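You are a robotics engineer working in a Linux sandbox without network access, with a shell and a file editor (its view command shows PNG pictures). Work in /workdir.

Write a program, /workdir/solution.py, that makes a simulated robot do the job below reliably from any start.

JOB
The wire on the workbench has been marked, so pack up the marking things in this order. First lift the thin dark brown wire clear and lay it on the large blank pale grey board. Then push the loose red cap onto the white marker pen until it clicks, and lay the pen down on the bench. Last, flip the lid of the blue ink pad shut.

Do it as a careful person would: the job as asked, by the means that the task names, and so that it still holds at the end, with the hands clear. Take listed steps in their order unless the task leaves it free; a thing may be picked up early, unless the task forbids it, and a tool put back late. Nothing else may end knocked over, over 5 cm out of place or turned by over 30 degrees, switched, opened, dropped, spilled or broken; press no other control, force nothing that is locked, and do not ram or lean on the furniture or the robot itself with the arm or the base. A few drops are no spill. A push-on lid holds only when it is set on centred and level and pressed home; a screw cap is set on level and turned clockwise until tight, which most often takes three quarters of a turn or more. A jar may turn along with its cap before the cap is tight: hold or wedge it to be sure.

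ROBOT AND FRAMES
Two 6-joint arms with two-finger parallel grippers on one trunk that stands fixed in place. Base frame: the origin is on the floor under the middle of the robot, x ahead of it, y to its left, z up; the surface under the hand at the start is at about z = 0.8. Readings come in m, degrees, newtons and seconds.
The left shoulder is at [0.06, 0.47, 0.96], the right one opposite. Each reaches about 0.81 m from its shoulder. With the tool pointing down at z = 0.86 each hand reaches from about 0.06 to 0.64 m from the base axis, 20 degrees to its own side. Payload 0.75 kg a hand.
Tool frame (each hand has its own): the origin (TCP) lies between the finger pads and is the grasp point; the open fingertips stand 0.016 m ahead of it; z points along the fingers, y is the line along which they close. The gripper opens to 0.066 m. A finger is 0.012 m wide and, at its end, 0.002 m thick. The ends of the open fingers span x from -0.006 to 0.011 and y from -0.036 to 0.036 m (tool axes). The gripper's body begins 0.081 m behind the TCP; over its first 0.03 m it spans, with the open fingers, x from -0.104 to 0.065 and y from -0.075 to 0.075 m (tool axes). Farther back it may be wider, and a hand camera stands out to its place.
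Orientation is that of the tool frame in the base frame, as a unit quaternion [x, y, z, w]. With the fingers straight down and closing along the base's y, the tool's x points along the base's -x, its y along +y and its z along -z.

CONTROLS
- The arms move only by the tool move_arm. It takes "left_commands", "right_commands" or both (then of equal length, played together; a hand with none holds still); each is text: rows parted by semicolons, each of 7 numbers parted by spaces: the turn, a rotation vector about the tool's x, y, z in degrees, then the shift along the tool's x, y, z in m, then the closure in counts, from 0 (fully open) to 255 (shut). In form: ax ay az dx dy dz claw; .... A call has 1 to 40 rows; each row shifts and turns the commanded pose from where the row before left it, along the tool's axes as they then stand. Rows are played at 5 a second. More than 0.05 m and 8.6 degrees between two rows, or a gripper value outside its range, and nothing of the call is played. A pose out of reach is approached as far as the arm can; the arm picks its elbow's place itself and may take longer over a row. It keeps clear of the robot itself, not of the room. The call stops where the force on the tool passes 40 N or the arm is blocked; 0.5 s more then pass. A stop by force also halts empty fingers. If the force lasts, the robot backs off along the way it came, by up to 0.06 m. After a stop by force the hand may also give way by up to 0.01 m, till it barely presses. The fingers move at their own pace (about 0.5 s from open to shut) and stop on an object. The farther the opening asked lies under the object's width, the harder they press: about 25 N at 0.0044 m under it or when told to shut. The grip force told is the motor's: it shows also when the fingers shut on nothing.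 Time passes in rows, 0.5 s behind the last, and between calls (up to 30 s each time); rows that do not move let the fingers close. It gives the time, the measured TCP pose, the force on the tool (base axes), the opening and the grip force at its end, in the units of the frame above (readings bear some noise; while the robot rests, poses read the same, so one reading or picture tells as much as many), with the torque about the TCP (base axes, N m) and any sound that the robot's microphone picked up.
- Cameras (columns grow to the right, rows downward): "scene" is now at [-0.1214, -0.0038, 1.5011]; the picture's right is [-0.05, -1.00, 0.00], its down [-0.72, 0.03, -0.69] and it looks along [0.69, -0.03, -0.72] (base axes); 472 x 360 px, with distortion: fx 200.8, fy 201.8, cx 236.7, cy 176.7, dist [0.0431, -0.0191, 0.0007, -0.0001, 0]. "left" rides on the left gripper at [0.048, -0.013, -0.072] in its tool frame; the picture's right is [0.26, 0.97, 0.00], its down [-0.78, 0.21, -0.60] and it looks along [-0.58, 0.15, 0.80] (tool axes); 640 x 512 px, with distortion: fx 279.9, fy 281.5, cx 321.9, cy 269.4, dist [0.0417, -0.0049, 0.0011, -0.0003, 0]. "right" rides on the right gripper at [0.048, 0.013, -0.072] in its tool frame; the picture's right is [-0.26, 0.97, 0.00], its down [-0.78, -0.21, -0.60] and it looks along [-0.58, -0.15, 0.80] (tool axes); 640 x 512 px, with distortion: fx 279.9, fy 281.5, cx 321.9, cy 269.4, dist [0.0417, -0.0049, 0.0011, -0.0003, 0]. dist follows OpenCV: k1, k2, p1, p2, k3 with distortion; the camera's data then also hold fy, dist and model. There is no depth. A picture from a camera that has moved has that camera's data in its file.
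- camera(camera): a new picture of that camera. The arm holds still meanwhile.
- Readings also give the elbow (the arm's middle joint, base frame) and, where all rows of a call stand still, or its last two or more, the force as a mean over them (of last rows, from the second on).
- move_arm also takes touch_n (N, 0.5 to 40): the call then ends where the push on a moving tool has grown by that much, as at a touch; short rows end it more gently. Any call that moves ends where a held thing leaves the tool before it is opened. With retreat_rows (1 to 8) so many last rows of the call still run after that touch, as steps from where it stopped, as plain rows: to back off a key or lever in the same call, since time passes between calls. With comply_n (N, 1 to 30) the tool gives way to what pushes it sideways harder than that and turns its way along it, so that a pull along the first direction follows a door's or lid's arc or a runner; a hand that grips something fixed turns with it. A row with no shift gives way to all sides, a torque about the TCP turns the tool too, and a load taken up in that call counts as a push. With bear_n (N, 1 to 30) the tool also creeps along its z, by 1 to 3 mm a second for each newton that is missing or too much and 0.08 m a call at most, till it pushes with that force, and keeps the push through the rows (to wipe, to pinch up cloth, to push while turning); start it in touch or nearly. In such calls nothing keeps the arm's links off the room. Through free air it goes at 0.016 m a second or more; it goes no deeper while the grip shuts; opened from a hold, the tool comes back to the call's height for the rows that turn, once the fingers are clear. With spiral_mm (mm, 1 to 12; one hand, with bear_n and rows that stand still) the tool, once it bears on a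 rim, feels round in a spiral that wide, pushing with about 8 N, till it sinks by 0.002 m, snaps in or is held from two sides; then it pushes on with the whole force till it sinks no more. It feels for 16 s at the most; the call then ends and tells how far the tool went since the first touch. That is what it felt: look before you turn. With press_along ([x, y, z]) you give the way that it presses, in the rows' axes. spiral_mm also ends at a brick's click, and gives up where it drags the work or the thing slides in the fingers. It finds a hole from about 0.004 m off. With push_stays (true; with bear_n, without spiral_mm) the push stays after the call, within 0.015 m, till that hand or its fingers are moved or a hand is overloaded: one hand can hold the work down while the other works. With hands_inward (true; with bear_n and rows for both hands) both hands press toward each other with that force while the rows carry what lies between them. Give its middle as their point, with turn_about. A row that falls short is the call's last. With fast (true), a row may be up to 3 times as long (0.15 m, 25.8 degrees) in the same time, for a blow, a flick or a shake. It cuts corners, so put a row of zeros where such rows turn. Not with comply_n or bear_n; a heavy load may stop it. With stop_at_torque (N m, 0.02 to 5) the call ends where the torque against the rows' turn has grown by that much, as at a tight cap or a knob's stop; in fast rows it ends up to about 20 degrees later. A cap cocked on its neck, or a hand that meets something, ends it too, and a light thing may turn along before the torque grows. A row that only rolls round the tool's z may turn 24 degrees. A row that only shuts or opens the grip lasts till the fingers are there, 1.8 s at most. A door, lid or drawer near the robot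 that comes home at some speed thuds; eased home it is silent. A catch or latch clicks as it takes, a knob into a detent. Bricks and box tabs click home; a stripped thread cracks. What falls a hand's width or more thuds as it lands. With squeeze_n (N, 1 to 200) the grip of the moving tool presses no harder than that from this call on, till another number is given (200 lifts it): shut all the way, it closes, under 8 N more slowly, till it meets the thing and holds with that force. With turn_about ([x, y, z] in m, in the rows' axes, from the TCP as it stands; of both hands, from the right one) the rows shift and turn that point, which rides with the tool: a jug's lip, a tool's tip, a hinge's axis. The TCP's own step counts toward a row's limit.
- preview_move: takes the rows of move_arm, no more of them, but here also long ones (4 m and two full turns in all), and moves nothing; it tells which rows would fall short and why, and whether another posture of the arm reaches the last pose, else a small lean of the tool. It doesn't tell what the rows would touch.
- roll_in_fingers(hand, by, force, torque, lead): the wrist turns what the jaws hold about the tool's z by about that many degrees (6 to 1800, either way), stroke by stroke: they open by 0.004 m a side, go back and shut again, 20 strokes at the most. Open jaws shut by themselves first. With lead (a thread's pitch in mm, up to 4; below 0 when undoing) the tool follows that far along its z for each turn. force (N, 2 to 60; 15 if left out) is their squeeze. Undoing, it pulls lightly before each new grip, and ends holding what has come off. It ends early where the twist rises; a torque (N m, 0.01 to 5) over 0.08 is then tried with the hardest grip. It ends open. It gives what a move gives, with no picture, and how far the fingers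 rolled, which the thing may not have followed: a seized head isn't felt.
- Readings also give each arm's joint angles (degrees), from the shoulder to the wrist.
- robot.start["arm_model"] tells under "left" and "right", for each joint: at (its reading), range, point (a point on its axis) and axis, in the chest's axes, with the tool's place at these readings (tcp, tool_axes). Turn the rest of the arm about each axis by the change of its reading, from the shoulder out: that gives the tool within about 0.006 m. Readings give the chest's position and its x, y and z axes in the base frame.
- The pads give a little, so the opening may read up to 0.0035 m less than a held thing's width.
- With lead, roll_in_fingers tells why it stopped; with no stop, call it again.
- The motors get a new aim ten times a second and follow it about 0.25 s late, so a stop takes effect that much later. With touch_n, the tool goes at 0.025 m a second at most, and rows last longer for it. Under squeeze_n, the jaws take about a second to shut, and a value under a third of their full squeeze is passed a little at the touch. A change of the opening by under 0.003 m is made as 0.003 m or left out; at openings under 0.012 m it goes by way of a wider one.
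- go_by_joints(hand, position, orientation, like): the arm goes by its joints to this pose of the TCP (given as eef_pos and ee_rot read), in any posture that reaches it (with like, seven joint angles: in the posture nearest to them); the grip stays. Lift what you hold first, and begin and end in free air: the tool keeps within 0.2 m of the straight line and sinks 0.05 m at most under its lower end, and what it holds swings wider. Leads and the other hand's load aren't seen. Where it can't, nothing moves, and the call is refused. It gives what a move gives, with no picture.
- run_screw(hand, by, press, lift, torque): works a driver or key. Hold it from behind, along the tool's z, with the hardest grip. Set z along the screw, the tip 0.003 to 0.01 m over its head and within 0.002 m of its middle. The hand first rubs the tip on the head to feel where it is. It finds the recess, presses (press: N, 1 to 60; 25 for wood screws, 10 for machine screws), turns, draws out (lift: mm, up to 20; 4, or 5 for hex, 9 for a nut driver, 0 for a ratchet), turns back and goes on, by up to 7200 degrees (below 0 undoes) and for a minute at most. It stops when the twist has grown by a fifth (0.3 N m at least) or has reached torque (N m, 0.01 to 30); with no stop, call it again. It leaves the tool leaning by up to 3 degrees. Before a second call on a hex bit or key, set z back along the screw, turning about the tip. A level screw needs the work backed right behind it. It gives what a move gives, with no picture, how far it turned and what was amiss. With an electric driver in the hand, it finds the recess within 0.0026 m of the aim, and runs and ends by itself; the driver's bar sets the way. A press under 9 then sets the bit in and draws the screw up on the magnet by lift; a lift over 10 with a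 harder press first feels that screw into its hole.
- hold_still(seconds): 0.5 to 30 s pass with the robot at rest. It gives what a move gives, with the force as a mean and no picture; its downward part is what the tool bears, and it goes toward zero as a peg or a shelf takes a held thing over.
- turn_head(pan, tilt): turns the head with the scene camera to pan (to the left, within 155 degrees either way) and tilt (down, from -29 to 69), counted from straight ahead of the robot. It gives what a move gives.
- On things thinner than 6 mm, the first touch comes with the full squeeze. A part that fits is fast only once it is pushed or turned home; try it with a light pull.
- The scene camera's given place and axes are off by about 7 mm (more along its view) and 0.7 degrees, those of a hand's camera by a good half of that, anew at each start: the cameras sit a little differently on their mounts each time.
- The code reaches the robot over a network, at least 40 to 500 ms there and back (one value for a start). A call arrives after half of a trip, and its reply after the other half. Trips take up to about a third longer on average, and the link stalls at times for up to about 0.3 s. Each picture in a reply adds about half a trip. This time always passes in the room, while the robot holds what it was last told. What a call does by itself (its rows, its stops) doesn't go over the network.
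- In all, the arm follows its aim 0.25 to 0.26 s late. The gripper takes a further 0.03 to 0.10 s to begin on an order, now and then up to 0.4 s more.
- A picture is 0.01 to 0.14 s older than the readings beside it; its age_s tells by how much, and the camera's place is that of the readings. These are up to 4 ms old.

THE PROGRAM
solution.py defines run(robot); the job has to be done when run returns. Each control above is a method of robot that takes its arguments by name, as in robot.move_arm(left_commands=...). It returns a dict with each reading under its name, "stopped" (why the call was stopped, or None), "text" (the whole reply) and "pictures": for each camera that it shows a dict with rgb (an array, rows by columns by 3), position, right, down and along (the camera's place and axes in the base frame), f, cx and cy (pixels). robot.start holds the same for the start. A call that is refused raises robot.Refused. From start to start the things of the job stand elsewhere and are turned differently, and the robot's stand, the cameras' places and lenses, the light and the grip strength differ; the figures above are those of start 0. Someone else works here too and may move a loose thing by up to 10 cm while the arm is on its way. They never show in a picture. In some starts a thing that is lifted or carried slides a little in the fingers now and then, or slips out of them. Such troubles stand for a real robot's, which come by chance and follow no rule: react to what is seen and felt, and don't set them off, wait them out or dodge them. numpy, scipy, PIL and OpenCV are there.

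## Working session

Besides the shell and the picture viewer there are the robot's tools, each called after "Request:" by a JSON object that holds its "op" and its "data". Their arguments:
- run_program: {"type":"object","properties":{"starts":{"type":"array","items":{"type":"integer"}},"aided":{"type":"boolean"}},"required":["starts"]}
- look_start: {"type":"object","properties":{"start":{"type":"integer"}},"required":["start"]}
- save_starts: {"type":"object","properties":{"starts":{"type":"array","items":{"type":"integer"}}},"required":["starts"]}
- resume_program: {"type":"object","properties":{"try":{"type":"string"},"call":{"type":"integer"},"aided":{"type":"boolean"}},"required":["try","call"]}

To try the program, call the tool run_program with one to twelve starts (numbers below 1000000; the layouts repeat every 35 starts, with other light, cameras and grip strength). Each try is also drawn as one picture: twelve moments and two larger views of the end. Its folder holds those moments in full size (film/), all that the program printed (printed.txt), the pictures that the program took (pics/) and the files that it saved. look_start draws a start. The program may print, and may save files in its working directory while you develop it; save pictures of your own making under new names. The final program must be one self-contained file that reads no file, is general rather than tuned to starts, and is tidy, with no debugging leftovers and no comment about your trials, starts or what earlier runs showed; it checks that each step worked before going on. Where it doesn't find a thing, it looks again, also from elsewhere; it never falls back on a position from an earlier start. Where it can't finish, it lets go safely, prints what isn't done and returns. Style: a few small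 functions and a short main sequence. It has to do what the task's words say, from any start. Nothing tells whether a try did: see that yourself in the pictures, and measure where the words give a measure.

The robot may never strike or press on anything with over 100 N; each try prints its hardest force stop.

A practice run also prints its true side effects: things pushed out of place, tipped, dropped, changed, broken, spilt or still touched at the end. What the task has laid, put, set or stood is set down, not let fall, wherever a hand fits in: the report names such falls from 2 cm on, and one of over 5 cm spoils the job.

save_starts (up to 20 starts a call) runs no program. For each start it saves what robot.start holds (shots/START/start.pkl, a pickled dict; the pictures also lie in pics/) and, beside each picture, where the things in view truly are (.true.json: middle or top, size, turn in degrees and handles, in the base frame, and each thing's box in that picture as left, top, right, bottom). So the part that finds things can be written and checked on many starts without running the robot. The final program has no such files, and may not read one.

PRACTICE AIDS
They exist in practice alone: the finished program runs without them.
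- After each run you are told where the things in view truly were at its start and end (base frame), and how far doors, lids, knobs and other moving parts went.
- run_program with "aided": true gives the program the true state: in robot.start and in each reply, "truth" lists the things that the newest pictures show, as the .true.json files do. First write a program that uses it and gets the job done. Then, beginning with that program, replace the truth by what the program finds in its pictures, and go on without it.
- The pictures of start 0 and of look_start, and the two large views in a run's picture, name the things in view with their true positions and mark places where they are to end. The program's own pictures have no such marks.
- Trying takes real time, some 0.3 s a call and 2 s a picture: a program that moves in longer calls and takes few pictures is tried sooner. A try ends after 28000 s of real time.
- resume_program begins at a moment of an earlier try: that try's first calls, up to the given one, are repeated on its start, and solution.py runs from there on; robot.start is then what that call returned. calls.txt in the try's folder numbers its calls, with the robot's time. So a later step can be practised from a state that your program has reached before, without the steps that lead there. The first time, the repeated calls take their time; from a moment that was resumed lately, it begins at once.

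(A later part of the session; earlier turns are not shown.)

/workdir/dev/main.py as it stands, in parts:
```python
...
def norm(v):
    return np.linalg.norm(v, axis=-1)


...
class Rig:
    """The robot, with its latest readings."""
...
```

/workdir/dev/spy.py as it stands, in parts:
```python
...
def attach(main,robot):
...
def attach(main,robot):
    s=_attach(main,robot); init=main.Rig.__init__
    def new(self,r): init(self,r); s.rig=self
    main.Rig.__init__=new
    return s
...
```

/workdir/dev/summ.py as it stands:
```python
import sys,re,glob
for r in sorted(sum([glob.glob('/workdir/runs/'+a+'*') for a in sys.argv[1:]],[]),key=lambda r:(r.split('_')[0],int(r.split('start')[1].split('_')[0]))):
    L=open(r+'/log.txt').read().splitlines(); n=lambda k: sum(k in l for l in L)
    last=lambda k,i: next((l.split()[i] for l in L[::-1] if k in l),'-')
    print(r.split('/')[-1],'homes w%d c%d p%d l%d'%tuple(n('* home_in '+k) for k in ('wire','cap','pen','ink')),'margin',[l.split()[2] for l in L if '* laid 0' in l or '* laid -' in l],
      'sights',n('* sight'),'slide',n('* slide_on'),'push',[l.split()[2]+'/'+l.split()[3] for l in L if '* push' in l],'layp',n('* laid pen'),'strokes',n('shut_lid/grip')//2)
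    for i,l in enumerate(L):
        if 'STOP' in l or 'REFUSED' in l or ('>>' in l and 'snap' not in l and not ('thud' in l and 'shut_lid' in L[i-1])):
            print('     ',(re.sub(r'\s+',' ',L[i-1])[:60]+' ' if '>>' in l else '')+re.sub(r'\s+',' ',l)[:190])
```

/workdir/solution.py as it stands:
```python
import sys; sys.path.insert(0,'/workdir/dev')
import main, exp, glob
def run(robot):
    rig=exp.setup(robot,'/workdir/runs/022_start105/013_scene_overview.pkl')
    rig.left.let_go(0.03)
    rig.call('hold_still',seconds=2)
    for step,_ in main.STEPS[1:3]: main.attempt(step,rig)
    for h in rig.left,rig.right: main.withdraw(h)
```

Request:
{"op": "resume_program", "data": {"try": "022_start105", "call": 50, "aided": true}}

```text
start 105: the program ran to its end; ended at 216 s after 123 calls; force stops 0; side effects: none; picture: runs/024_start105/film.png
truly, at the start (base frame, m): brown wire middle [0.524, -0.032, 0.803]; blank backing board middle [0.574, 0.27, 0.801], turned 164.0 degrees; marker pen middle [0.299, -0.18, 0.809], turned -90.0 degrees; ink pad lid middle [0.427, -0.219, 0.84], turned to 110.1 degrees (shut 0.0, open 179.0); marker cap middle [0.33, -0.05, 0.82], turned -90.0 degrees; staple gun lever middle [0.382, -0.468, 0.811], turned to -0.0 degrees (shut 0.0, open 26.0); staple gun middle [0.426, -0.466, 0.811], turned -73.0 degrees; ink pad middle [0.426, -0.273, 0.807], turned -1.0 degrees; staple magazine middle [0.462, -0.486, 0.811], slid to 0.0003 (shut 0.0, open 0.09); magazine catch middle [0.456, -0.529, 0.811], turned to -0.0 degrees (shut 0.0, open 28.0); board offcut middle [0.493, -0.483, 0.801], turned -90.0 degrees; board offcut middle [0.419, -0.593, 0.776], turned -90.0 degrees; packing tape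 roll middle [0.411, -0.638, 0.799], turned -90.0 degrees; moulding chip middle [0.458, -0.625, 0.777], turned -90.0 degrees
truly, at the end (base frame, m): brown wire middle [0.557, 0.285, 0.806]; blank backing board middle [0.573, 0.27, 0.801], turned 164.0 degrees; marker pen middle [0.315, -0.161, 0.809], turned -91.0 degrees; ink pad lid middle [0.427, -0.219, 0.84], turned to 110.1 degrees (shut 0.0, open 179.0); staple gun lever middle [0.382, -0.468, 0.811], turned to -0.0 degrees (shut 0.0, open 26.0); staple gun middle [0.426, -0.466, 0.811], turned -73.0 degrees; magazine catch middle [0.456, -0.529, 0.811], turned to -0.0 degrees (shut 0.0, open 28.0); staple magazine middle [0.462, -0.486, 0.811], slid to 0.0003 (shut 0.0, open 0.09); packing tape roll middle [0.411, -0.638, 0.799], turned -90.0 degrees; board offcut middle [0.419, -0.593, 0.776], turned -90.0 degrees; board offcut middle [0.493, -0.483, 0.801], turned -90.0 degrees; ink pad middle [0.426, -0.273, 0.807], turned -1.0 degrees; staple box middle [0.563, -0.618, 0.789], turned 179.0 degrees; marker cap middle [0.261, -0.16, 0.809], turned 89.0 degrees; foam board strip middle [0.463, -0.773, 0.777], turned -37.0 degrees; foam board strip middle [0.457, -0.789, 0.782], turned -37.0 degrees
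truly, parts that move: ink pad lid turns from 0 (shut) to 179 (open) degrees: 110.1 at the start, 110.1 to 110.1 on the way, 110.1 at the end; staple gun lever turns from 0 (shut) to 26 (open) degrees: -0 at the start, -0 to -0 on the way, -0 at the end; staple magazine slides from 0 (shut) to 90 (open) mm: 0.3 at the start, 0.3 to 0.3 on the way, 0.3 at the end; magazine catch turns from 0 (shut) to 28 (open) degrees: -0 at the start, -0 to -0 on the way, -0 at the end
```

```bash
cd /workdir; grep -E 'find_cap|set_up|STOP|>>|REFUSED|feel |push|put_down|take/grip' runs/024_start105/log.txt | cut -c1-220 | sed 's/attempt.//; s/cap_pen.//; s/  */ /g' | head -50
```

```text
 * find_cap 0.9125 [p[0.4188 0.1158 0.7991] z[-0.888 -0.46 0.006]] {'centre': [0.412, 0.115, 0.809], 'yaw': -57.0, 'tilt': 90}
 * find_cap 1.0512 [p[0.4299 0.1135 0.8153] z[-0.855 -0.515 -0.06 ]] {'centre': [0.412, 0.115, 0.809], 'yaw': -57.0, 'tilt': 90}
 * find_cap 1.0863 [p[0.4194 0.113 0.8134] z[-0.865 -0.497 -0.065]] {'centre': [0.412, 0.115, 0.809], 'yaw': -57.0, 'tilt': 90}
#20 t88.0 pick_up/take/grip L [0.4016 0.1038 0.8227] F[-0. -4. 8.] o0.0164 g33 
 * set_up [p[-0.0001 0. 0.0183] z[ 0.751 -0.002 -0.66 ]] 0.5366 [p[ 0.369 -0.0197 0.8321] z[-0.491 -0.568 -0.66 ]] [43. 55. 0. 59. 52. 73. 73.]
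#22 t92.7 take_cap/put_down/travel L [ 0.3669 -0.0183 0.9502] F[-19. 17. -2.] o0.0164 g33 
#23 t93.5 put_down/travel/go L [ 0.3696 -0.0207 0.9373] F[ 3. -2. 5.] o0.0164 g33 
#24 t95.7 take_cap/put_down/go L [ 0.3695 -0.0204 0.8478] F[ 5. -2. 5.] o0.0164 g33 
#25 t97.6 put_down/touch_down/press L [ 0.3692 -0.0206 0.8347] F[ 2. -1. 5.] o0.0164 g33 
#26 t99.4 put_down/touch_down/press L [ 0.3694 -0.021 0.8262] F[-15. 15. 8.] o0.0164 g33 
#27 t101.2 put_down/touch_down/press L [ 0.3695 -0.0212 0.8262] F[-12. 12. 7.] o0.0164 g33 
#28 t103.0 put_down/touch_down/press L [ 0.3696 -0.0215 0.8261] F[-14. 14. 9.] o0.0162 g33 
#29 t103.8 put_down/touch_down/go L [ 0.3697 -0.0215 0.8261] F[-6. 5. 8.] o0.0162 g33 
#30 t105.1 put_down/let_go/grip L [ 0.3697 -0.0205 0.8213] F[-4. 5. 4.] o0.0242 g0 
#31 t106.1 take_cap/put_down/grip L [ 0.3693 -0.0201 0.8204] F[ 6. -4. 3.] o0.0402 g0 
#32 t108.4 take_cap/put_down/go L [ 0.3664 -0.0178 0.886 ] F[ 0. -1. -7.] o0.0402 g0 
#33 t109.5 take_cap/put_down/grip L [ 0.3667 -0.0181 0.8872] F[ 6. -5. -6.] o0.0660 g0 
 * find_cap 1.1000 [p[ 0.3764 -0.0288 0.8102] z[-0.027 -0.051 0.998]] {'centre': [0.371, -0.028, 0.82], 'yaw': -103.0, 'tilt': 0}
 * find_cap 1.0670 [p[ 0.3739 -0.0294 0.8145] z[-0.015 -0.07 0.997]] {'centre': [0.371, -0.028, 0.82], 'yaw': -103.0, 'tilt': 0}
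#46 t123.5 take_cap/take/grip L [ 0.3726 -0.0293 0.8178] F[ 1. -2. -0.] o0.0164 g33 
#64 t147.4 pick_up/take/grip R [ 0.2974 -0.1829 0.8169] F[ 0. -1. 3.] o0.0168 g33 
 * feel left 0.8405 [p[0.0001 0.0011 0.0033] z[-0.294 -0.05 -0.954]] [p[-0.0021 0.0009 0.002 ] z[-0.348 0.019 -0.937]]
 * feel right 1.1993 [p[0.003 0. 0.007] z[-1. 0.001 -0.008]] [p[ 0.0027 -0.0005 0.0054] z[-1. 0.002 -0.002]]
#100 t180.8 push_home/press L [0.3731 0.0424 0.9637] F[-8. 15. 6.] o0.0164 g32 
 * push 8 -26.3000 
#101 t183.0 push_home/press L [0.3795 0.0345 0.9542] F[-11. 19. 10.] o0.0164 g33 
 >> heard: snap
 * push 12 -27.2000 heard: snap
 * feel right 0.8084 [p[ 0.0025 -0.0006 0.0056] z[-1. 0.002 -0.001]] [p[ 0.0028 -0.0006 0.0058] z[-0.999 0.011 -0.034]]
#108 t192.6 lay_pen/put_down/travel R [ 0.3107 -0.1613 0.9454] F[11. 15. 1.] o0.0168 g33 
#109 t193.6 put_down/travel/go R [ 0.3133 -0.163 0.9213] F[ 7. 10. 3.] o0.0168 g33 
#110 t195.8 lay_pen/put_down/go R [ 0.3156 -0.1612 0.838 ] F[3. 4. 5.] o0.0168 g33 
#111 t196.6 lay_pen/put_down/go R [ 0.3134 -0.1627 0.8293] F[1. 2. 5.] o0.0168 g33 
#112 t198.4 put_down/touch_down/press R [ 0.3128 -0.1631 0.8229] F[1. 3. 6.] o0.0168 g33 
#113 t200.2 put_down/touch_down/press R [ 0.313 -0.1629 0.8172] F[3. 3. 5.] o0.0168 g33 
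#114 t202.0 put_down/touch_down/press R [ 0.3131 -0.163 0.8169] F[2. 3. 8.] o0.0168 g33 
#115 t203.8 put_down/touch_down/press R [ 0.3131 -0.163 0.8169] F[0. 2. 9.] o0.0168 g33 
#116 t204.6 put_down/touch_down/go R [ 0.313 -0.163 0.8169] F[-1. 0. 4.] o0.0168 g33 
#117 t206.8 put_down/let_go/grip R [ 0.313 -0.1628 0.8171] F[-2. -1. 1.] o0.0238 g0 
#118 t207.8 lay_pen/put_down/grip R [ 0.3136 -0.1629 0.8172] F[3. 5. 1.] o0.0398 g0 
#119 t210.0 lay_pen/put_down/go R [ 0.3101 -0.168 0.889 ] F[ -0. -1. -10.] o0.0398 g0 
#120 t211.4 lay_pen/put_down/grip R [ 0.3102 -0.1676 0.8899] F[4. 4. 2.] o0.0658 g0 
```

```bash
cd /workdir; python3 - <<'E'
import glob,re,numpy as np
for r in sorted(glob.glob('runs/0[012]*')):
    try: L=open(r+'/log.txt').read().splitlines()
    except: continue
    out=[]
    for l in L:
        if '* home_in' in l:
            ps=re.findall(r'\[p\[([^\]]*)\]',l)
            if len(ps)==2:
                a,b=[np.array(p.split(),float) for p in ps]; d=np.linalg.norm((a-b)[:2])
                if d>0.035: out.append('%s %s %.3f'%(l.split()[2],l.split()[3],d))
            else: out.append(l.split()[2]+' miss')
    if out: print(r[5:],out)
E
```

```text
007_start3 ['pen 0.0400 0.036', 'pen 0.0400 0.047', 'pen 0.1200 0.045', 'pen 0.0400 0.049', 'pen 0.1200 0.047']
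007_start8 ['pen 0.1200 0.049', 'pen 0.1200 0.046', 'pen 0.1200 0.042', 'pen 0.1200 0.043', 'pen 0.1200 0.042', 'pen 0.1200 0.042']
016_start60 ['ink pad 0.047']
016_start63 ['wire miss', 'wire 0.1200 0.040', 'wire 0.1200 0.038', 'wire 0.1200 0.053']
021_start76 ['pen 0.1200 0.374', 'pen 0.1200 0.163', 'pen 0.1200 0.158', 'pen 0.1200 0.162', 'pen miss', 'pen 0.1200 0.157']
```

```bash
cd /workdir; cat > dev/faulty.py <<'E'
import sys,os,traceback; sys.path.insert(0,'/workdir/dev')
import main, spy, numpy as np
# (function in the call stack, nth such call, hand)
FAULTS=eval(open('/workdir/dev/faults.txt').read())
def pick():
    os.makedirs('/tmp/faults',exist_ok=True)
    for k in range(100):
        try: os.close(os.open('/tmp/faults/%d'%k,os.O_CREAT|os.O_EXCL)); return FAULTS[k%len(FAULTS)]
        except FileExistsError: pass
def run(robot):
    s=spy.attach(main,robot); where,nth,side=pick(); print('FAULT',where,nth,side); spy.log('* FAULT',where,nth,side)
    call=main.Rig.call; count=[0]
    def new(self,control,**kw):
        stack='/'.join(x.name for x in traceback.extract_stack())
        if where in stack and getattr(self,side).load:
            count[0]+=1
            if count[0]==nth:
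                spy.log('* INJECT')
                s.move_arm(**{side+'_commands':'0 0 0 0 0 0 140; 0 0 0 0 0 0 140; 0 0 0 0 0 0 140'})
                s.move_arm(**{side+'_commands':'0 0 0 0 0 0 255'})
        return call(self,control,**kw)
    main.Rig.call=new
    main.run(s)
E
cat > dev/faults.txt <<'E'
[('move_wire/go',1,'left'),('move_wire/go',2,'left'),('bring_together/go',1,'left'),('line_up',3,'left'),
 ('feel',1,'right'),('line_up',3,'right'),('lay_pen',1,'right'),('lay_pen/put_down',2,'right')]
E
rm -rf /tmp/faults; cp dev/faulty.py solution.py
cat >> dev/summ.py <<'E'
    if n('* FAULT'): print('      ',[l for l in L if '* FAULT' in l],'injected',n('* INJECT'),'set_ups',n('* set_up'))
    P=[l for l in open(r+'/printed.txt').read().splitlines() if l.strip() and 'FAULT' not in l]
    if P: print('      printed:',P[-6:])
E
```

```text
(no output)
```

Request:
{"op": "run_program", "data": {"starts": [141,152,123,124,125,126,127,128]}}

```text
start 141: the program ran to its end; ended at 301 s after 216 calls; force stops 0; side effects: none; picture: runs/025_start141/film.png
truly, at the start (base frame, m): brown wire middle [0.524, -0.032, 0.803]; blank backing board middle [0.41, 0.256, 0.801], turned -159.0 degrees; marker pen middle [0.299, -0.18, 0.809], turned -90.0 degrees; ink pad lid middle [0.583, -0.218, 0.84], turned to 110.1 degrees (shut 0.0, open 179.0); marker cap middle [0.33, -0.05, 0.82], turned -90.0 degrees; staple gun middle [0.426, -0.466, 0.811], turned -73.0 degrees; staple gun lever middle [0.382, -0.468, 0.811], turned to -0.0 degrees (shut 0.0, open 26.0); staple magazine middle [0.462, -0.486, 0.811], slid to 0.0003 (shut 0.0, open 0.09); board offcut middle [0.493, -0.483, 0.801], turned -90.0 degrees; ink pad middle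 [0.553, -0.264, 0.807], turned -33.0 degrees; magazine catch middle [0.456, -0.529, 0.811], turned to -0.0 degrees (shut 0.0, open 28.0); board offcut middle [0.419, -0.593, 0.776], turned -90.0 degrees; packing tape roll middle [0.411, -0.638, 0.799], turned -90.0 degrees; moulding chip middle [0.458, -0.625, 0.777], turned -90.0 degrees; staple box middle [0.563, -0.618, 0.789], turned 179.0 degrees; moulding length middle [0.665, -0.549, 0.782], turned -1.0 degrees
truly, at the end (base frame, m): brown wire middle [0.393, 0.242, 0.806]; blank backing board middle [0.413, 0.25, 0.801], turned -159.0 degrees; marker pen middle [0.324, -0.18, 0.809], turned -90.0 degrees; ink pad lid middle [0.546, -0.273, 0.814], turned to -0.0 degrees (shut 0.0, open 179.0); staple gun lever middle [0.382, -0.468, 0.811], turned to -0.0 degrees (shut 0.0, open 26.0); staple gun middle [0.426, -0.466, 0.811], turned -73.0 degrees; magazine catch middle [0.456, -0.529, 0.811], turned to -0.0 degrees (shut 0.0, open 28.0); staple magazine middle [0.462, -0.486, 0.811], slid to 0.0003 (shut 0.0, open 0.09); packing tape roll middle [0.411, -0.638, 0.799], turned -90.0 degrees; board offcut middle [0.419, -0.593, 0.776], turned -90.0 degrees; board offcut middle [0.493, -0.483, 0.801], turned -90.0 degrees; marker cap middle [0.27, -0.18, 0.809], turned 90.0 degrees; staple box middle [0.563, -0.618, 0.789], turned 179.0 degrees; ink pad middle [0.546, -0.273, 0.807], turned -30.0 degrees; foam board strip middle [0.463, -0.773, 0.777], turned -37.0 degrees; foam board strip middle [0.457, -0.789, 0.782], turned -37.0 degrees
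truly, parts that move: ink pad lid turns from 0 (shut) to 179 (open) degrees: 110.1 at the start, -0 to 110.1 on the way, -0 at the end; staple gun lever turns from 0 (shut) to 26 (open) degrees: -0 at the start, -0 to -0 on the way, -0 at the end; staple magazine slides from 0 (shut) to 90 (open) mm: 0.3 at the start, 0.3 to 0.3 on the way, 0.3 at the end; magazine catch turns from 0 (shut) to 28 (open) degrees: -0 at the start, -0 to -0 on the way, -0 at the end
FAULT line_up 3 left
Trying again: the cap is not in the fingers.

start 152: the program ran to its end; ended at 307 s after 195 calls; force stops 0; side effects: none; picture: runs/025_start152/film.png
truly, at the start (base frame, m): brown wire middle [0.524, -0.032, 0.803]; blank backing board middle [0.417, 0.272, 0.801], turned -114.0 degrees; marker pen middle [0.299, -0.18, 0.809], turned -90.0 degrees; ink pad lid middle [0.558, -0.182, 0.84], turned to 110.1 degrees (shut 0.0, open 179.0); marker cap middle [0.33, -0.05, 0.82], turned -90.0 degrees; ink pad middle [0.532, -0.23, 0.807], turned -28.0 degrees; staple gun middle [0.426, -0.466, 0.811], turned -73.0 degrees; staple gun lever middle [0.382, -0.468, 0.811], turned to -0.0 degrees (shut 0.0, open 26.0); staple magazine middle [0.462, -0.486, 0.811], slid to 0.0003 (shut 0.0, open 0.09); magazine catch middle [0.456, -0.529, 0.811], turned to -0.0 degrees (shut 0.0, open 28.0)
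truly, at the end (base frame, m): brown wire middle [0.41, 0.274, 0.806]; blank backing board middle [0.405, 0.272, 0.801], turned -115.0 degrees; marker pen middle [0.321, -0.181, 0.809], turned 90.0 degrees; ink pad lid middle [0.526, -0.24, 0.814], turned to -0.0 degrees (shut 0.0, open 179.0); staple gun lever middle [0.382, -0.468, 0.811], turned to -0.0 degrees (shut 0.0, open 26.0); staple gun middle [0.426, -0.466, 0.811], turned -73.0 degrees; magazine catch middle [0.456, -0.529, 0.811], turned to -0.0 degrees (shut 0.0, open 28.0); staple magazine middle [0.462, -0.486, 0.811], slid to 0.0003 (shut 0.0, open 0.09); packing tape roll middle [0.411, -0.638, 0.799], turned -90.0 degrees; board offcut middle [0.419, -0.593, 0.776], turned -90.0 degrees; board offcut middle [0.493, -0.483, 0.801], turned -90.0 degrees; staple box middle [0.563, -0.618, 0.789], turned 179.0 degrees; marker cap middle [0.267, -0.181, 0.809], turned -90.0 degrees; foam board strip middle [0.463, -0.773, 0.777], turned -37.0 degrees; foam board strip middle [0.457, -0.789, 0.782], turned -37.0 degrees; foam board strip middle [0.422, -0.81, 0.782], turned -37.0 degrees
truly, parts that move: ink pad lid turns from 0 (shut) to 179 (open) degrees: 110.1 at the start, -0 to 110.1 on the way, -0 at the end; staple gun lever turns from 0 (shut) to 26 (open) degrees: -0 at the start, -0 to -0 on the way, -0 at the end; staple magazine slides from 0 (shut) to 90 (open) mm: 0.3 at the start, 0.3 to 0.3 on the way, 0.3 at the end; magazine catch turns from 0 (shut) to 28 (open) degrees: -0 at the start, -0 to -0 on the way, -0 at the end
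FAULT lay_pen 1 right
Trying again: the pen is not in the fingers.

start 123: the program ran to its end; ended at 267 s after 204 calls; force stops 0; side effects: none; picture: runs/025_start123/film.png
truly, at the start (base frame, m): brown wire middle [0.524, -0.032, 0.803]; blank backing board middle [0.443, 0.27, 0.801], turned -113.0 degrees; marker pen middle [0.299, -0.18, 0.809], turned -90.0 degrees; ink pad lid middle [0.605, -0.301, 0.84], turned to 110.1 degrees (shut 0.0, open 179.0); marker cap middle [0.33, -0.05, 0.82], turned -90.0 degrees; staple gun middle [0.426, -0.466, 0.811], turned -73.0 degrees; staple gun lever middle [0.382, -0.468, 0.811], turned to -0.0 degrees (shut 0.0, open 26.0); staple magazine middle [0.462, -0.486, 0.811], slid to 0.0003 (shut 0.0, open 0.09); magazine catch middle [0.456, -0.529, 0.811], turned to -0.0 degrees (shut 0.0, open 28.0); board offcut middle [0.493, -0.483, 0.801], turned -90.0 degrees; ink pad middle [0.576, -0.347, 0.807], turned -32.0 degrees; board offcut middle [0.419, -0.593, 0.776], turned -90.0 degrees; packing tape roll middle [0.411, -0.638, 0.799], turned -90.0 degrees; moulding chip middle [0.458, -0.625, 0.777], turned -90.0 degrees; staple box middle [0.563, -0.618, 0.789], turned 179.0 degrees; moulding length middle [0.665, -0.549, 0.782], turned -1.0 degrees
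truly, at the end (base frame, m): brown wire middle [0.448, 0.28, 0.806]; blank backing board middle [0.443, 0.27, 0.801], turned -113.0 degrees; marker pen middle [0.326, -0.174, 0.809], turned -90.0 degrees; ink pad lid middle [0.57, -0.352, 0.814], turned to -0.0 degrees (shut 0.0, open 179.0); staple gun lever middle [0.382, -0.468, 0.811], turned to -0.0 degrees (shut 0.0, open 26.0); staple gun middle [0.426, -0.466, 0.811], turned -73.0 degrees; magazine catch middle [0.456, -0.529, 0.811], turned to -0.0 degrees (shut 0.0, open 28.0); staple magazine middle [0.462, -0.486, 0.811], slid to 0.0003 (shut 0.0, open 0.09); packing tape roll middle [0.411, -0.638, 0.799], turned -90.0 degrees; board offcut middle [0.419, -0.593, 0.776], turned -90.0 degrees; board offcut middle [0.493, -0.483, 0.801], turned -90.0 degrees; staple box middle [0.563, -0.618, 0.789], turned 179.0 degrees; marker cap middle [0.272, -0.175, 0.809], turned 90.0 degrees; ink pad middle [0.57, -0.352, 0.807], turned -30.0 degrees; foam board strip middle [0.463, -0.773, 0.777], turned -37.0 degrees; foam board strip middle [0.457, -0.789, 0.782], turned -37.0 degrees
truly, parts that move: ink pad lid turns from 0 (shut) to 179 (open) degrees: 110.1 at the start, -0 to 110.1 on the way, -0 at the end; staple gun lever turns from 0 (shut) to 26 (open) degrees: -0 at the start, -0 to -0 on the way, -0 at the end; staple magazine slides from 0 (shut) to 90 (open) mm: 0.3 at the start, 0.3 to 0.3 on the way, 0.3 at the end; magazine catch turns from 0 (shut) to 28 (open) degrees: -0 at the start, -0 to -0 on the way, -0 at the end
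FAULT bring_together/go 1 left
Trying again: the cap is not in the fingers.

start 124: the program ran to its end; ended at 297 s after 215 calls; force stops 1, the hardest at 40 N; side effects: marker/cap on the floor; marker was pushed out of place; picture: runs/025_start124/film.png
truly, at the start (base frame, m): brown wire middle [0.524, -0.032, 0.803]; blank backing board middle [0.641, 0.237, 0.801], turned 46.0 degrees; marker pen middle [0.299, -0.18, 0.809], turned -90.0 degrees; ink pad lid middle [0.511, -0.232, 0.84], turned to 110.1 degrees (shut 0.0, open 179.0); ink pad middle [0.46, -0.252, 0.807], turned -69.0 degrees; marker cap middle [0.33, -0.05, 0.82], turned -90.0 degrees; staple gun middle [0.426, -0.466, 0.811], turned -73.0 degrees; staple gun lever middle [0.382, -0.468, 0.811], turned to -0.0 degrees (shut 0.0, open 26.0); staple magazine middle [0.462, -0.486, 0.811], slid to 0.0003 (shut 0.0, open 0.09); board offcut middle [0.493, -0.483, 0.801], turned -90.0 degrees; magazine catch middle [0.456, -0.529, 0.811], turned to -0.0 degrees (shut 0.0, open 28.0); board offcut middle [0.419, -0.593, 0.776], turned -90.0 degrees; packing tape roll middle [0.411, -0.638, 0.799], turned -90.0 degrees; moulding chip middle [0.458, -0.625, 0.777], turned -90.0 degrees; staple box middle [0.563, -0.618, 0.789], turned 179.0 degrees
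truly, at the end (base frame, m): brown wire middle [0.632, 0.239, 0.806]; blank backing board middle [0.641, 0.237, 0.801], turned 46.0 degrees; marker pen middle [0.347, 0.442, 0.809], turned -146.0 degrees; ink pad lid middle [0.511, -0.232, 0.84], turned to 110.1 degrees (shut 0.0, open 179.0); staple gun lever middle [0.382, -0.468, 0.811], turned to -0.0 degrees (shut 0.0, open 26.0); staple gun middle [0.426, -0.466, 0.811], turned -73.0 degrees; packing tape roll middle [0.411, -0.638, 0.799], turned -90.0 degrees; board offcut middle [0.419, -0.593, 0.776], turned -90.0 degrees; ink pad middle [0.46, -0.252, 0.807], turned -69.0 degrees; staple box middle [0.563, -0.618, 0.789], turned 179.0 degrees; foam board strip middle [0.463, -0.773, 0.777], turned -37.0 degrees; foam board strip middle [0.457, -0.789, 0.782], turned -37.0 degrees; foam board strip middle [0.422, -0.81, 0.782], turned -37.0 degrees; foam board strip middle [0.443, -0.808, 0.777], turned -37.0 degrees; foam board strip middle [0.433, -0.838, 0.777], turned -37.0 degrees
truly, parts that move: ink pad lid turns from 0 (shut) to 179 (open) degrees: 110.1 at the start, 110.1 to 110.1 on the way, 110.1 at the end; staple gun lever turns from 0 (shut) to 26 (open) degrees: -0 at the start, -0 to -0 on the way, -0 at the end; staple magazine slides from 0 (shut) to 90 (open) mm: 0.3 at the start, 0.3 to 0.3 on the way, 0.3 at the end; magazine catch turns from 0 (shut) to 28 (open) degrees: -0 at the start, -0 to -0 on the way, -0 at the end
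FAULT lay_pen/put_down 2 right
Trying again: the pen is not in the fingers.
Trying again: the pen is not in the fingers.
Trying again: the pen is not in the fingers.
Trying again: the pen is not in the fingers.
Trying again: the pen is not in the fingers.
Stopped: it didn't work in five tries. Not done: the pen is not laid down; the ink pad is not shut.

start 125: the program ran to its end; ended at 251 s after 212 calls; force stops 0; side effects: none; picture: runs/025_start125/film.png
truly, at the start (base frame, m): brown wire middle [0.524, -0.032, 0.803]; blank backing board middle [0.454, 0.231, 0.801], turned -64.0 degrees; marker pen middle [0.299, -0.18, 0.809], turned -90.0 degrees; ink pad lid middle [0.453, -0.266, 0.84], turned to 110.1 degrees (shut 0.0, open 179.0); marker cap middle [0.33, -0.05, 0.82], turned -90.0 degrees; ink pad middle [0.459, -0.212, 0.807], turned 174.0 degrees; staple gun middle [0.426, -0.466, 0.811], turned -73.0 degrees; staple gun lever middle [0.382, -0.468, 0.811], turned to -0.0 degrees (shut 0.0, open 26.0); staple magazine middle [0.462, -0.486, 0.811], slid to 0.0003 (shut 0.0, open 0.09); magazine catch middle [0.456, -0.529, 0.811], turned to -0.0 degrees (shut 0.0, open 28.0); board offcut middle [0.419, -0.593, 0.776], turned -90.0 degrees; packing tape roll middle [0.411, -0.638, 0.799], turned -90.0 degrees; moulding chip middle [0.458, -0.625, 0.777], turned -90.0 degrees
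truly, at the end (base frame, m): brown wire middle [0.479, 0.253, 0.806]; blank backing board middle [0.459, 0.234, 0.801], turned -64.0 degrees; marker pen middle [0.315, -0.168, 0.809], turned -90.0 degrees; ink pad lid middle [0.457, -0.212, 0.814], turned to -0.0 degrees (shut 0.0, open 179.0); staple gun lever middle [0.382, -0.468, 0.811], turned to -0.0 degrees (shut 0.0, open 26.0); staple gun middle [0.426, -0.466, 0.811], turned -73.0 degrees; magazine catch middle [0.456, -0.529, 0.811], turned to -0.0 degrees (shut 0.0, open 28.0); staple magazine middle [0.462, -0.486, 0.811], slid to 0.0003 (shut 0.0, open 0.09); packing tape roll middle [0.411, -0.638, 0.799], turned -90.0 degrees; board offcut middle [0.419, -0.593, 0.776], turned -90.0 degrees; board offcut middle [0.493, -0.483, 0.801], turned -90.0 degrees; staple box middle [0.563, -0.618, 0.789], turned 179.0 degrees; marker cap middle [0.261, -0.168, 0.809], turned 90.0 degrees; ink pad middle [0.457, -0.212, 0.807], turned 174.0 degrees; foam board strip middle [0.463, -0.773, 0.777], turned -37.0 degrees; foam board strip middle [0.457, -0.789, 0.782], turned -37.0 degrees
truly, parts that move: ink pad lid turns from 0 (shut) to 179 (open) degrees: 110.1 at the start, -0 to 110.1 on the way, -0 at the end; staple gun lever turns from 0 (shut) to 26 (open) degrees: -0 at the start, -0 to -0 on the way, -0 at the end; staple magazine slides from 0 (shut) to 90 (open) mm: 0.3 at the start, 0.3 to 0.3 on the way, 0.3 at the end; magazine catch turns from 0 (shut) to 28 (open) degrees: -0 at the start, -0 to -0 on the way, -0 at the end
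FAULT feel 1 right
Trying again: the pen is not in the fingers.

start 126: the program ran to its end; ended at 273 s after 171 calls; force stops 0; side effects: none; picture: runs/025_start126/film.png
truly, at the start (base frame, m): brown wire middle [0.574, -0.032, 0.803]; blank backing board middle [0.647, 0.27, 0.801], turned 155.0 degrees; marker pen middle [0.349, -0.18, 0.809], turned -90.0 degrees; ink pad lid middle [0.471, -0.27, 0.84], turned to 110.1 degrees (shut 0.0, open 179.0); marker cap middle [0.38, -0.05, 0.82], turned -90.0 degrees; ink pad middle [0.525, -0.258, 0.807], turned 103.0 degrees; staple gun middle [0.476, -0.466, 0.811], turned -73.0 degrees; staple gun lever middle [0.432, -0.468, 0.811], turned to -0.0 degrees (shut 0.0, open 26.0); staple magazine middle [0.512, -0.486, 0.811], slid to 0.0003 (shut 0.0, open 0.09); magazine catch middle [0.506, -0.529, 0.811], turned to -0.0 degrees (shut 0.0, open 28.0); board offcut middle [0.469, -0.593, 0.776], turned -90.0 degrees; packing tape roll middle [0.461, -0.638, 0.799], turned -90.0 degrees; moulding chip middle [0.508, -0.625, 0.777], turned -90.0 degrees
truly, at the end (base frame, m): brown wire middle [0.609, 0.275, 0.806]; blank backing board middle [0.646, 0.271, 0.801], turned 155.0 degrees; marker pen middle [0.371, -0.178, 0.809], turned -90.0 degrees; ink pad lid middle [0.526, -0.258, 0.814], turned to -0.0 degrees (shut 0.0, open 179.0); staple gun lever middle [0.432, -0.468, 0.811], turned to -0.0 degrees (shut 0.0, open 26.0); staple gun middle [0.476, -0.466, 0.811], turned -73.0 degrees; magazine catch middle [0.506, -0.529, 0.811], turned to -0.0 degrees (shut 0.0, open 28.0); staple magazine middle [0.512, -0.486, 0.811], slid to 0.0003 (shut 0.0, open 0.09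); packing tape roll middle [0.461, -0.638, 0.799], turned -90.0 degrees; board offcut middle [0.469, -0.593, 0.776], turned -90.0 degrees; board offcut middle [0.543, -0.483, 0.801], turned -90.0 degrees; marker cap middle [0.317, -0.178, 0.809], turned 90.0 degrees; board offcut middle [0.137, -0.695, 0.701], turned -90.0 degrees; ink pad middle [0.526, -0.258, 0.807], turned 102.0 degrees; staple box middle [0.613, -0.618, 0.789], turned 179.0 degrees; foam board strip middle [0.513, -0.773, 0.777], turned -37.0 degrees
truly, parts that move: ink pad lid turns from 0 (shut) to 179 (open) degrees: 110.1 at the start, -0 to 110.1 on the way, -0 at the end; staple gun lever turns from 0 (shut) to 26 (open) degrees: -0 at the start, -0 to -0 on the way, -0 at the end; staple magazine slides from 0 (shut) to 90 (open) mm: 0.3 at the start, 0.3 to 0.3 on the way, 0.3 at the end; magazine catch turns from 0 (shut) to 28 (open) degrees: -0 at the start, -0 to -0 on the way, -0 at the end
FAULT move_wire/go 2 left
Trying again: the wire is not in the fingers.

start 127: the program ran to its end; ended at 268 s after 182 calls; force stops 0; side effects: none; picture: runs/025_start127/film.png
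truly, at the start (base frame, m): brown wire middle [0.524, -0.032, 0.803]; blank backing board middle [0.45, 0.297, 0.801], turned -154.0 degrees; marker pen middle [0.299, -0.18, 0.809], turned -90.0 degrees; ink pad lid middle [0.569, -0.294, 0.84], turned to 110.1 degrees (shut 0.0, open 179.0); staple gun middle [0.426, -0.466, 0.811], turned -73.0 degrees; marker cap middle [0.33, -0.05, 0.82], turned -90.0 degrees; staple gun lever middle [0.382, -0.468, 0.811], turned to -0.0 degrees (shut 0.0, open 26.0); staple magazine middle [0.462, -0.486, 0.811], slid to 0.0003 (shut 0.0, open 0.09); board offcut middle [0.493, -0.483, 0.801], turned -90.0 degrees; magazine catch middle [0.456, -0.529, 0.811], turned to -0.0 degrees (shut 0.0, open 28.0); ink pad middle [0.617, -0.32, 0.807], turned 61.0 degrees; board offcut middle [0.419, -0.593, 0.776], turned -90.0 degrees; packing tape roll middle [0.411, -0.638, 0.799], turned -90.0 degrees; moulding chip middle [0.458, -0.625, 0.777], turned -90.0 degrees; staple box middle [0.563, -0.618, 0.789], turned 179.0 degrees; moulding length middle [0.665, -0.549, 0.782], turned -1.0 degrees
truly, at the end (base frame, m): brown wire middle [0.414, 0.297, 0.806]; blank backing board middle [0.444, 0.304, 0.801], turned -154.0 degrees; marker pen middle [0.323, -0.178, 0.809], turned -90.0 degrees; ink pad lid middle [0.618, -0.322, 0.814], turned to -0.0 degrees (shut 0.0, open 179.0); staple gun lever middle [0.382, -0.468, 0.811], turned to -0.0 degrees (shut 0.0, open 26.0); staple gun middle [0.426, -0.466, 0.811], turned -73.0 degrees; magazine catch middle [0.456, -0.529, 0.811], turned to -0.0 degrees (shut 0.0, open 28.0); staple magazine middle [0.462, -0.486, 0.811], slid to 0.0003 (shut 0.0, open 0.09); packing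 tape roll middle [0.411, -0.638, 0.799], turned -90.0 degrees; board offcut middle [0.419, -0.593, 0.776], turned -90.0 degrees; board offcut middle [0.493, -0.483, 0.801], turned -90.0 degrees; staple box middle [0.563, -0.618, 0.789], turned 179.0 degrees; marker cap middle [0.269, -0.178, 0.809], turned 90.0 degrees; foam board strip middle [0.463, -0.773, 0.777], turned -37.0 degrees; foam board strip middle [0.457, -0.789, 0.782], turned -37.0 degrees; foam board strip middle [0.422, -0.81, 0.782], turned -37.0 degrees
truly, parts that move: ink pad lid turns from 0 (shut) to 179 (open) degrees: 110.1 at the start, -0 to 110.1 on the way, -0 at the end; staple gun lever turns from 0 (shut) to 26 (open) degrees: -0 at the start, -0 to -0 on the way, -0 at the end; staple magazine slides from 0 (shut) to 90 (open) mm: 0.3 at the start, 0.3 to 0.3 on the way, 0.3 at the end; magazine catch turns from 0 (shut) to 28 (open) degrees: -0 at the start, -0 to -0 on the way, -0 at the end
FAULT move_wire/go 1 left
Trying again: the wire is not in the fingers.

start 128: the program ran to its end; ended at 202 s after 157 calls; force stops 1, the hardest at 40 N; side effects: marker was pushed out of place; picture: runs/025_start128/film.png
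truly, at the start (base frame, m): brown wire middle [0.524, 0.018, 0.803]; blank backing board middle [0.455, 0.358, 0.801], turned 155.0 degrees; marker pen middle [0.299, -0.13, 0.809], turned -90.0 degrees; ink pad lid middle [0.364, -0.298, 0.84], turned to 110.1 degrees (shut 0.0, open 179.0); marker cap middle [0.33, 0.0, 0.82], turned -90.0 degrees; staple gun middle [0.426, -0.416, 0.811], turned -73.0 degrees; staple gun lever middle [0.382, -0.418, 0.811], turned to -0.0 degrees (shut 0.0, open 26.0); staple magazine middle [0.462, -0.436, 0.811], slid to 0.0003 (shut 0.0, open 0.09); ink pad middle [0.394, -0.252, 0.807], turned 148.0 degrees; magazine catch middle [0.456, -0.479, 0.811], turned to -0.0 degrees (shut 0.0, open 28.0); board offcut middle [0.493, -0.433, 0.801], turned -90.0 degrees; board offcut middle [0.419, -0.543, 0.776], turned -90.0 degrees; packing tape roll middle [0.411, -0.588, 0.799], turned -90.0 degrees; moulding chip middle [0.458, -0.575, 0.777], turned -90.0 degrees; staple box middle [0.563, -0.568, 0.789], turned 179.0 degrees; moulding length middle [0.665, -0.499, 0.782], turned -1.0 degrees
truly, at the end (base frame, m): brown wire middle [0.448, 0.388, 0.806]; blank backing board middle [0.455, 0.358, 0.801], turned 155.0 degrees; marker pen middle [0.366, -0.122, 0.809], turned 142.0 degrees; ink pad lid middle [0.364, -0.298, 0.84], turned to 110.1 degrees (shut 0.0, open 179.0); staple gun lever middle [0.382, -0.418, 0.811], turned to -0.0 degrees (shut 0.0, open 26.0); staple gun middle [0.426, -0.416, 0.811], turned -73.0 degrees; packing tape roll middle [0.411, -0.588, 0.799], turned -90.0 degrees; magazine catch middle [0.456, -0.479, 0.811], turned to -0.0 degrees (shut 0.0, open 28.0); staple magazine middle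 [0.462, -0.436, 0.811], slid to 0.0003 (shut 0.0, open 0.09); board offcut middle [0.419, -0.543, 0.776], turned -90.0 degrees; board offcut middle [0.493, -0.433, 0.801], turned -90.0 degrees; ink pad middle [0.394, -0.252, 0.807], turned 148.0 degrees; staple box middle [0.563, -0.568, 0.789], turned 179.0 degrees; foam board strip middle [0.463, -0.723, 0.777], turned -37.0 degrees; foam board strip middle [0.457, -0.739, 0.782], turned -37.0 degrees; foam board strip middle [0.422, -0.76, 0.782], turned -37.0 degrees
truly, parts that move: ink pad lid turns from 0 (shut) to 179 (open) degrees: 110.1 at the start, 110.1 to 110.1 on the way, 110.1 at the end; staple gun lever turns from 0 (shut) to 26 (open) degrees: -0 at the start, -0 to -0 on the way, -0 at the end; staple magazine slides from 0 (shut) to 90 (open) mm: 0.3 at the start, 0.3 to 0.3 on the way, 0.3 at the end; magazine catch turns from 0 (shut) to 28 (open) degrees: -0 at the start, -0 to -0 on the way, -0 at the end
FAULT line_up 3 right
Trying again: the pen is not in the fingers.
Stopped: the hands can't bring cap and pen together. Not done: the cap is not on the pen; the pen is not laid down; the ink pad is not shut.
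```

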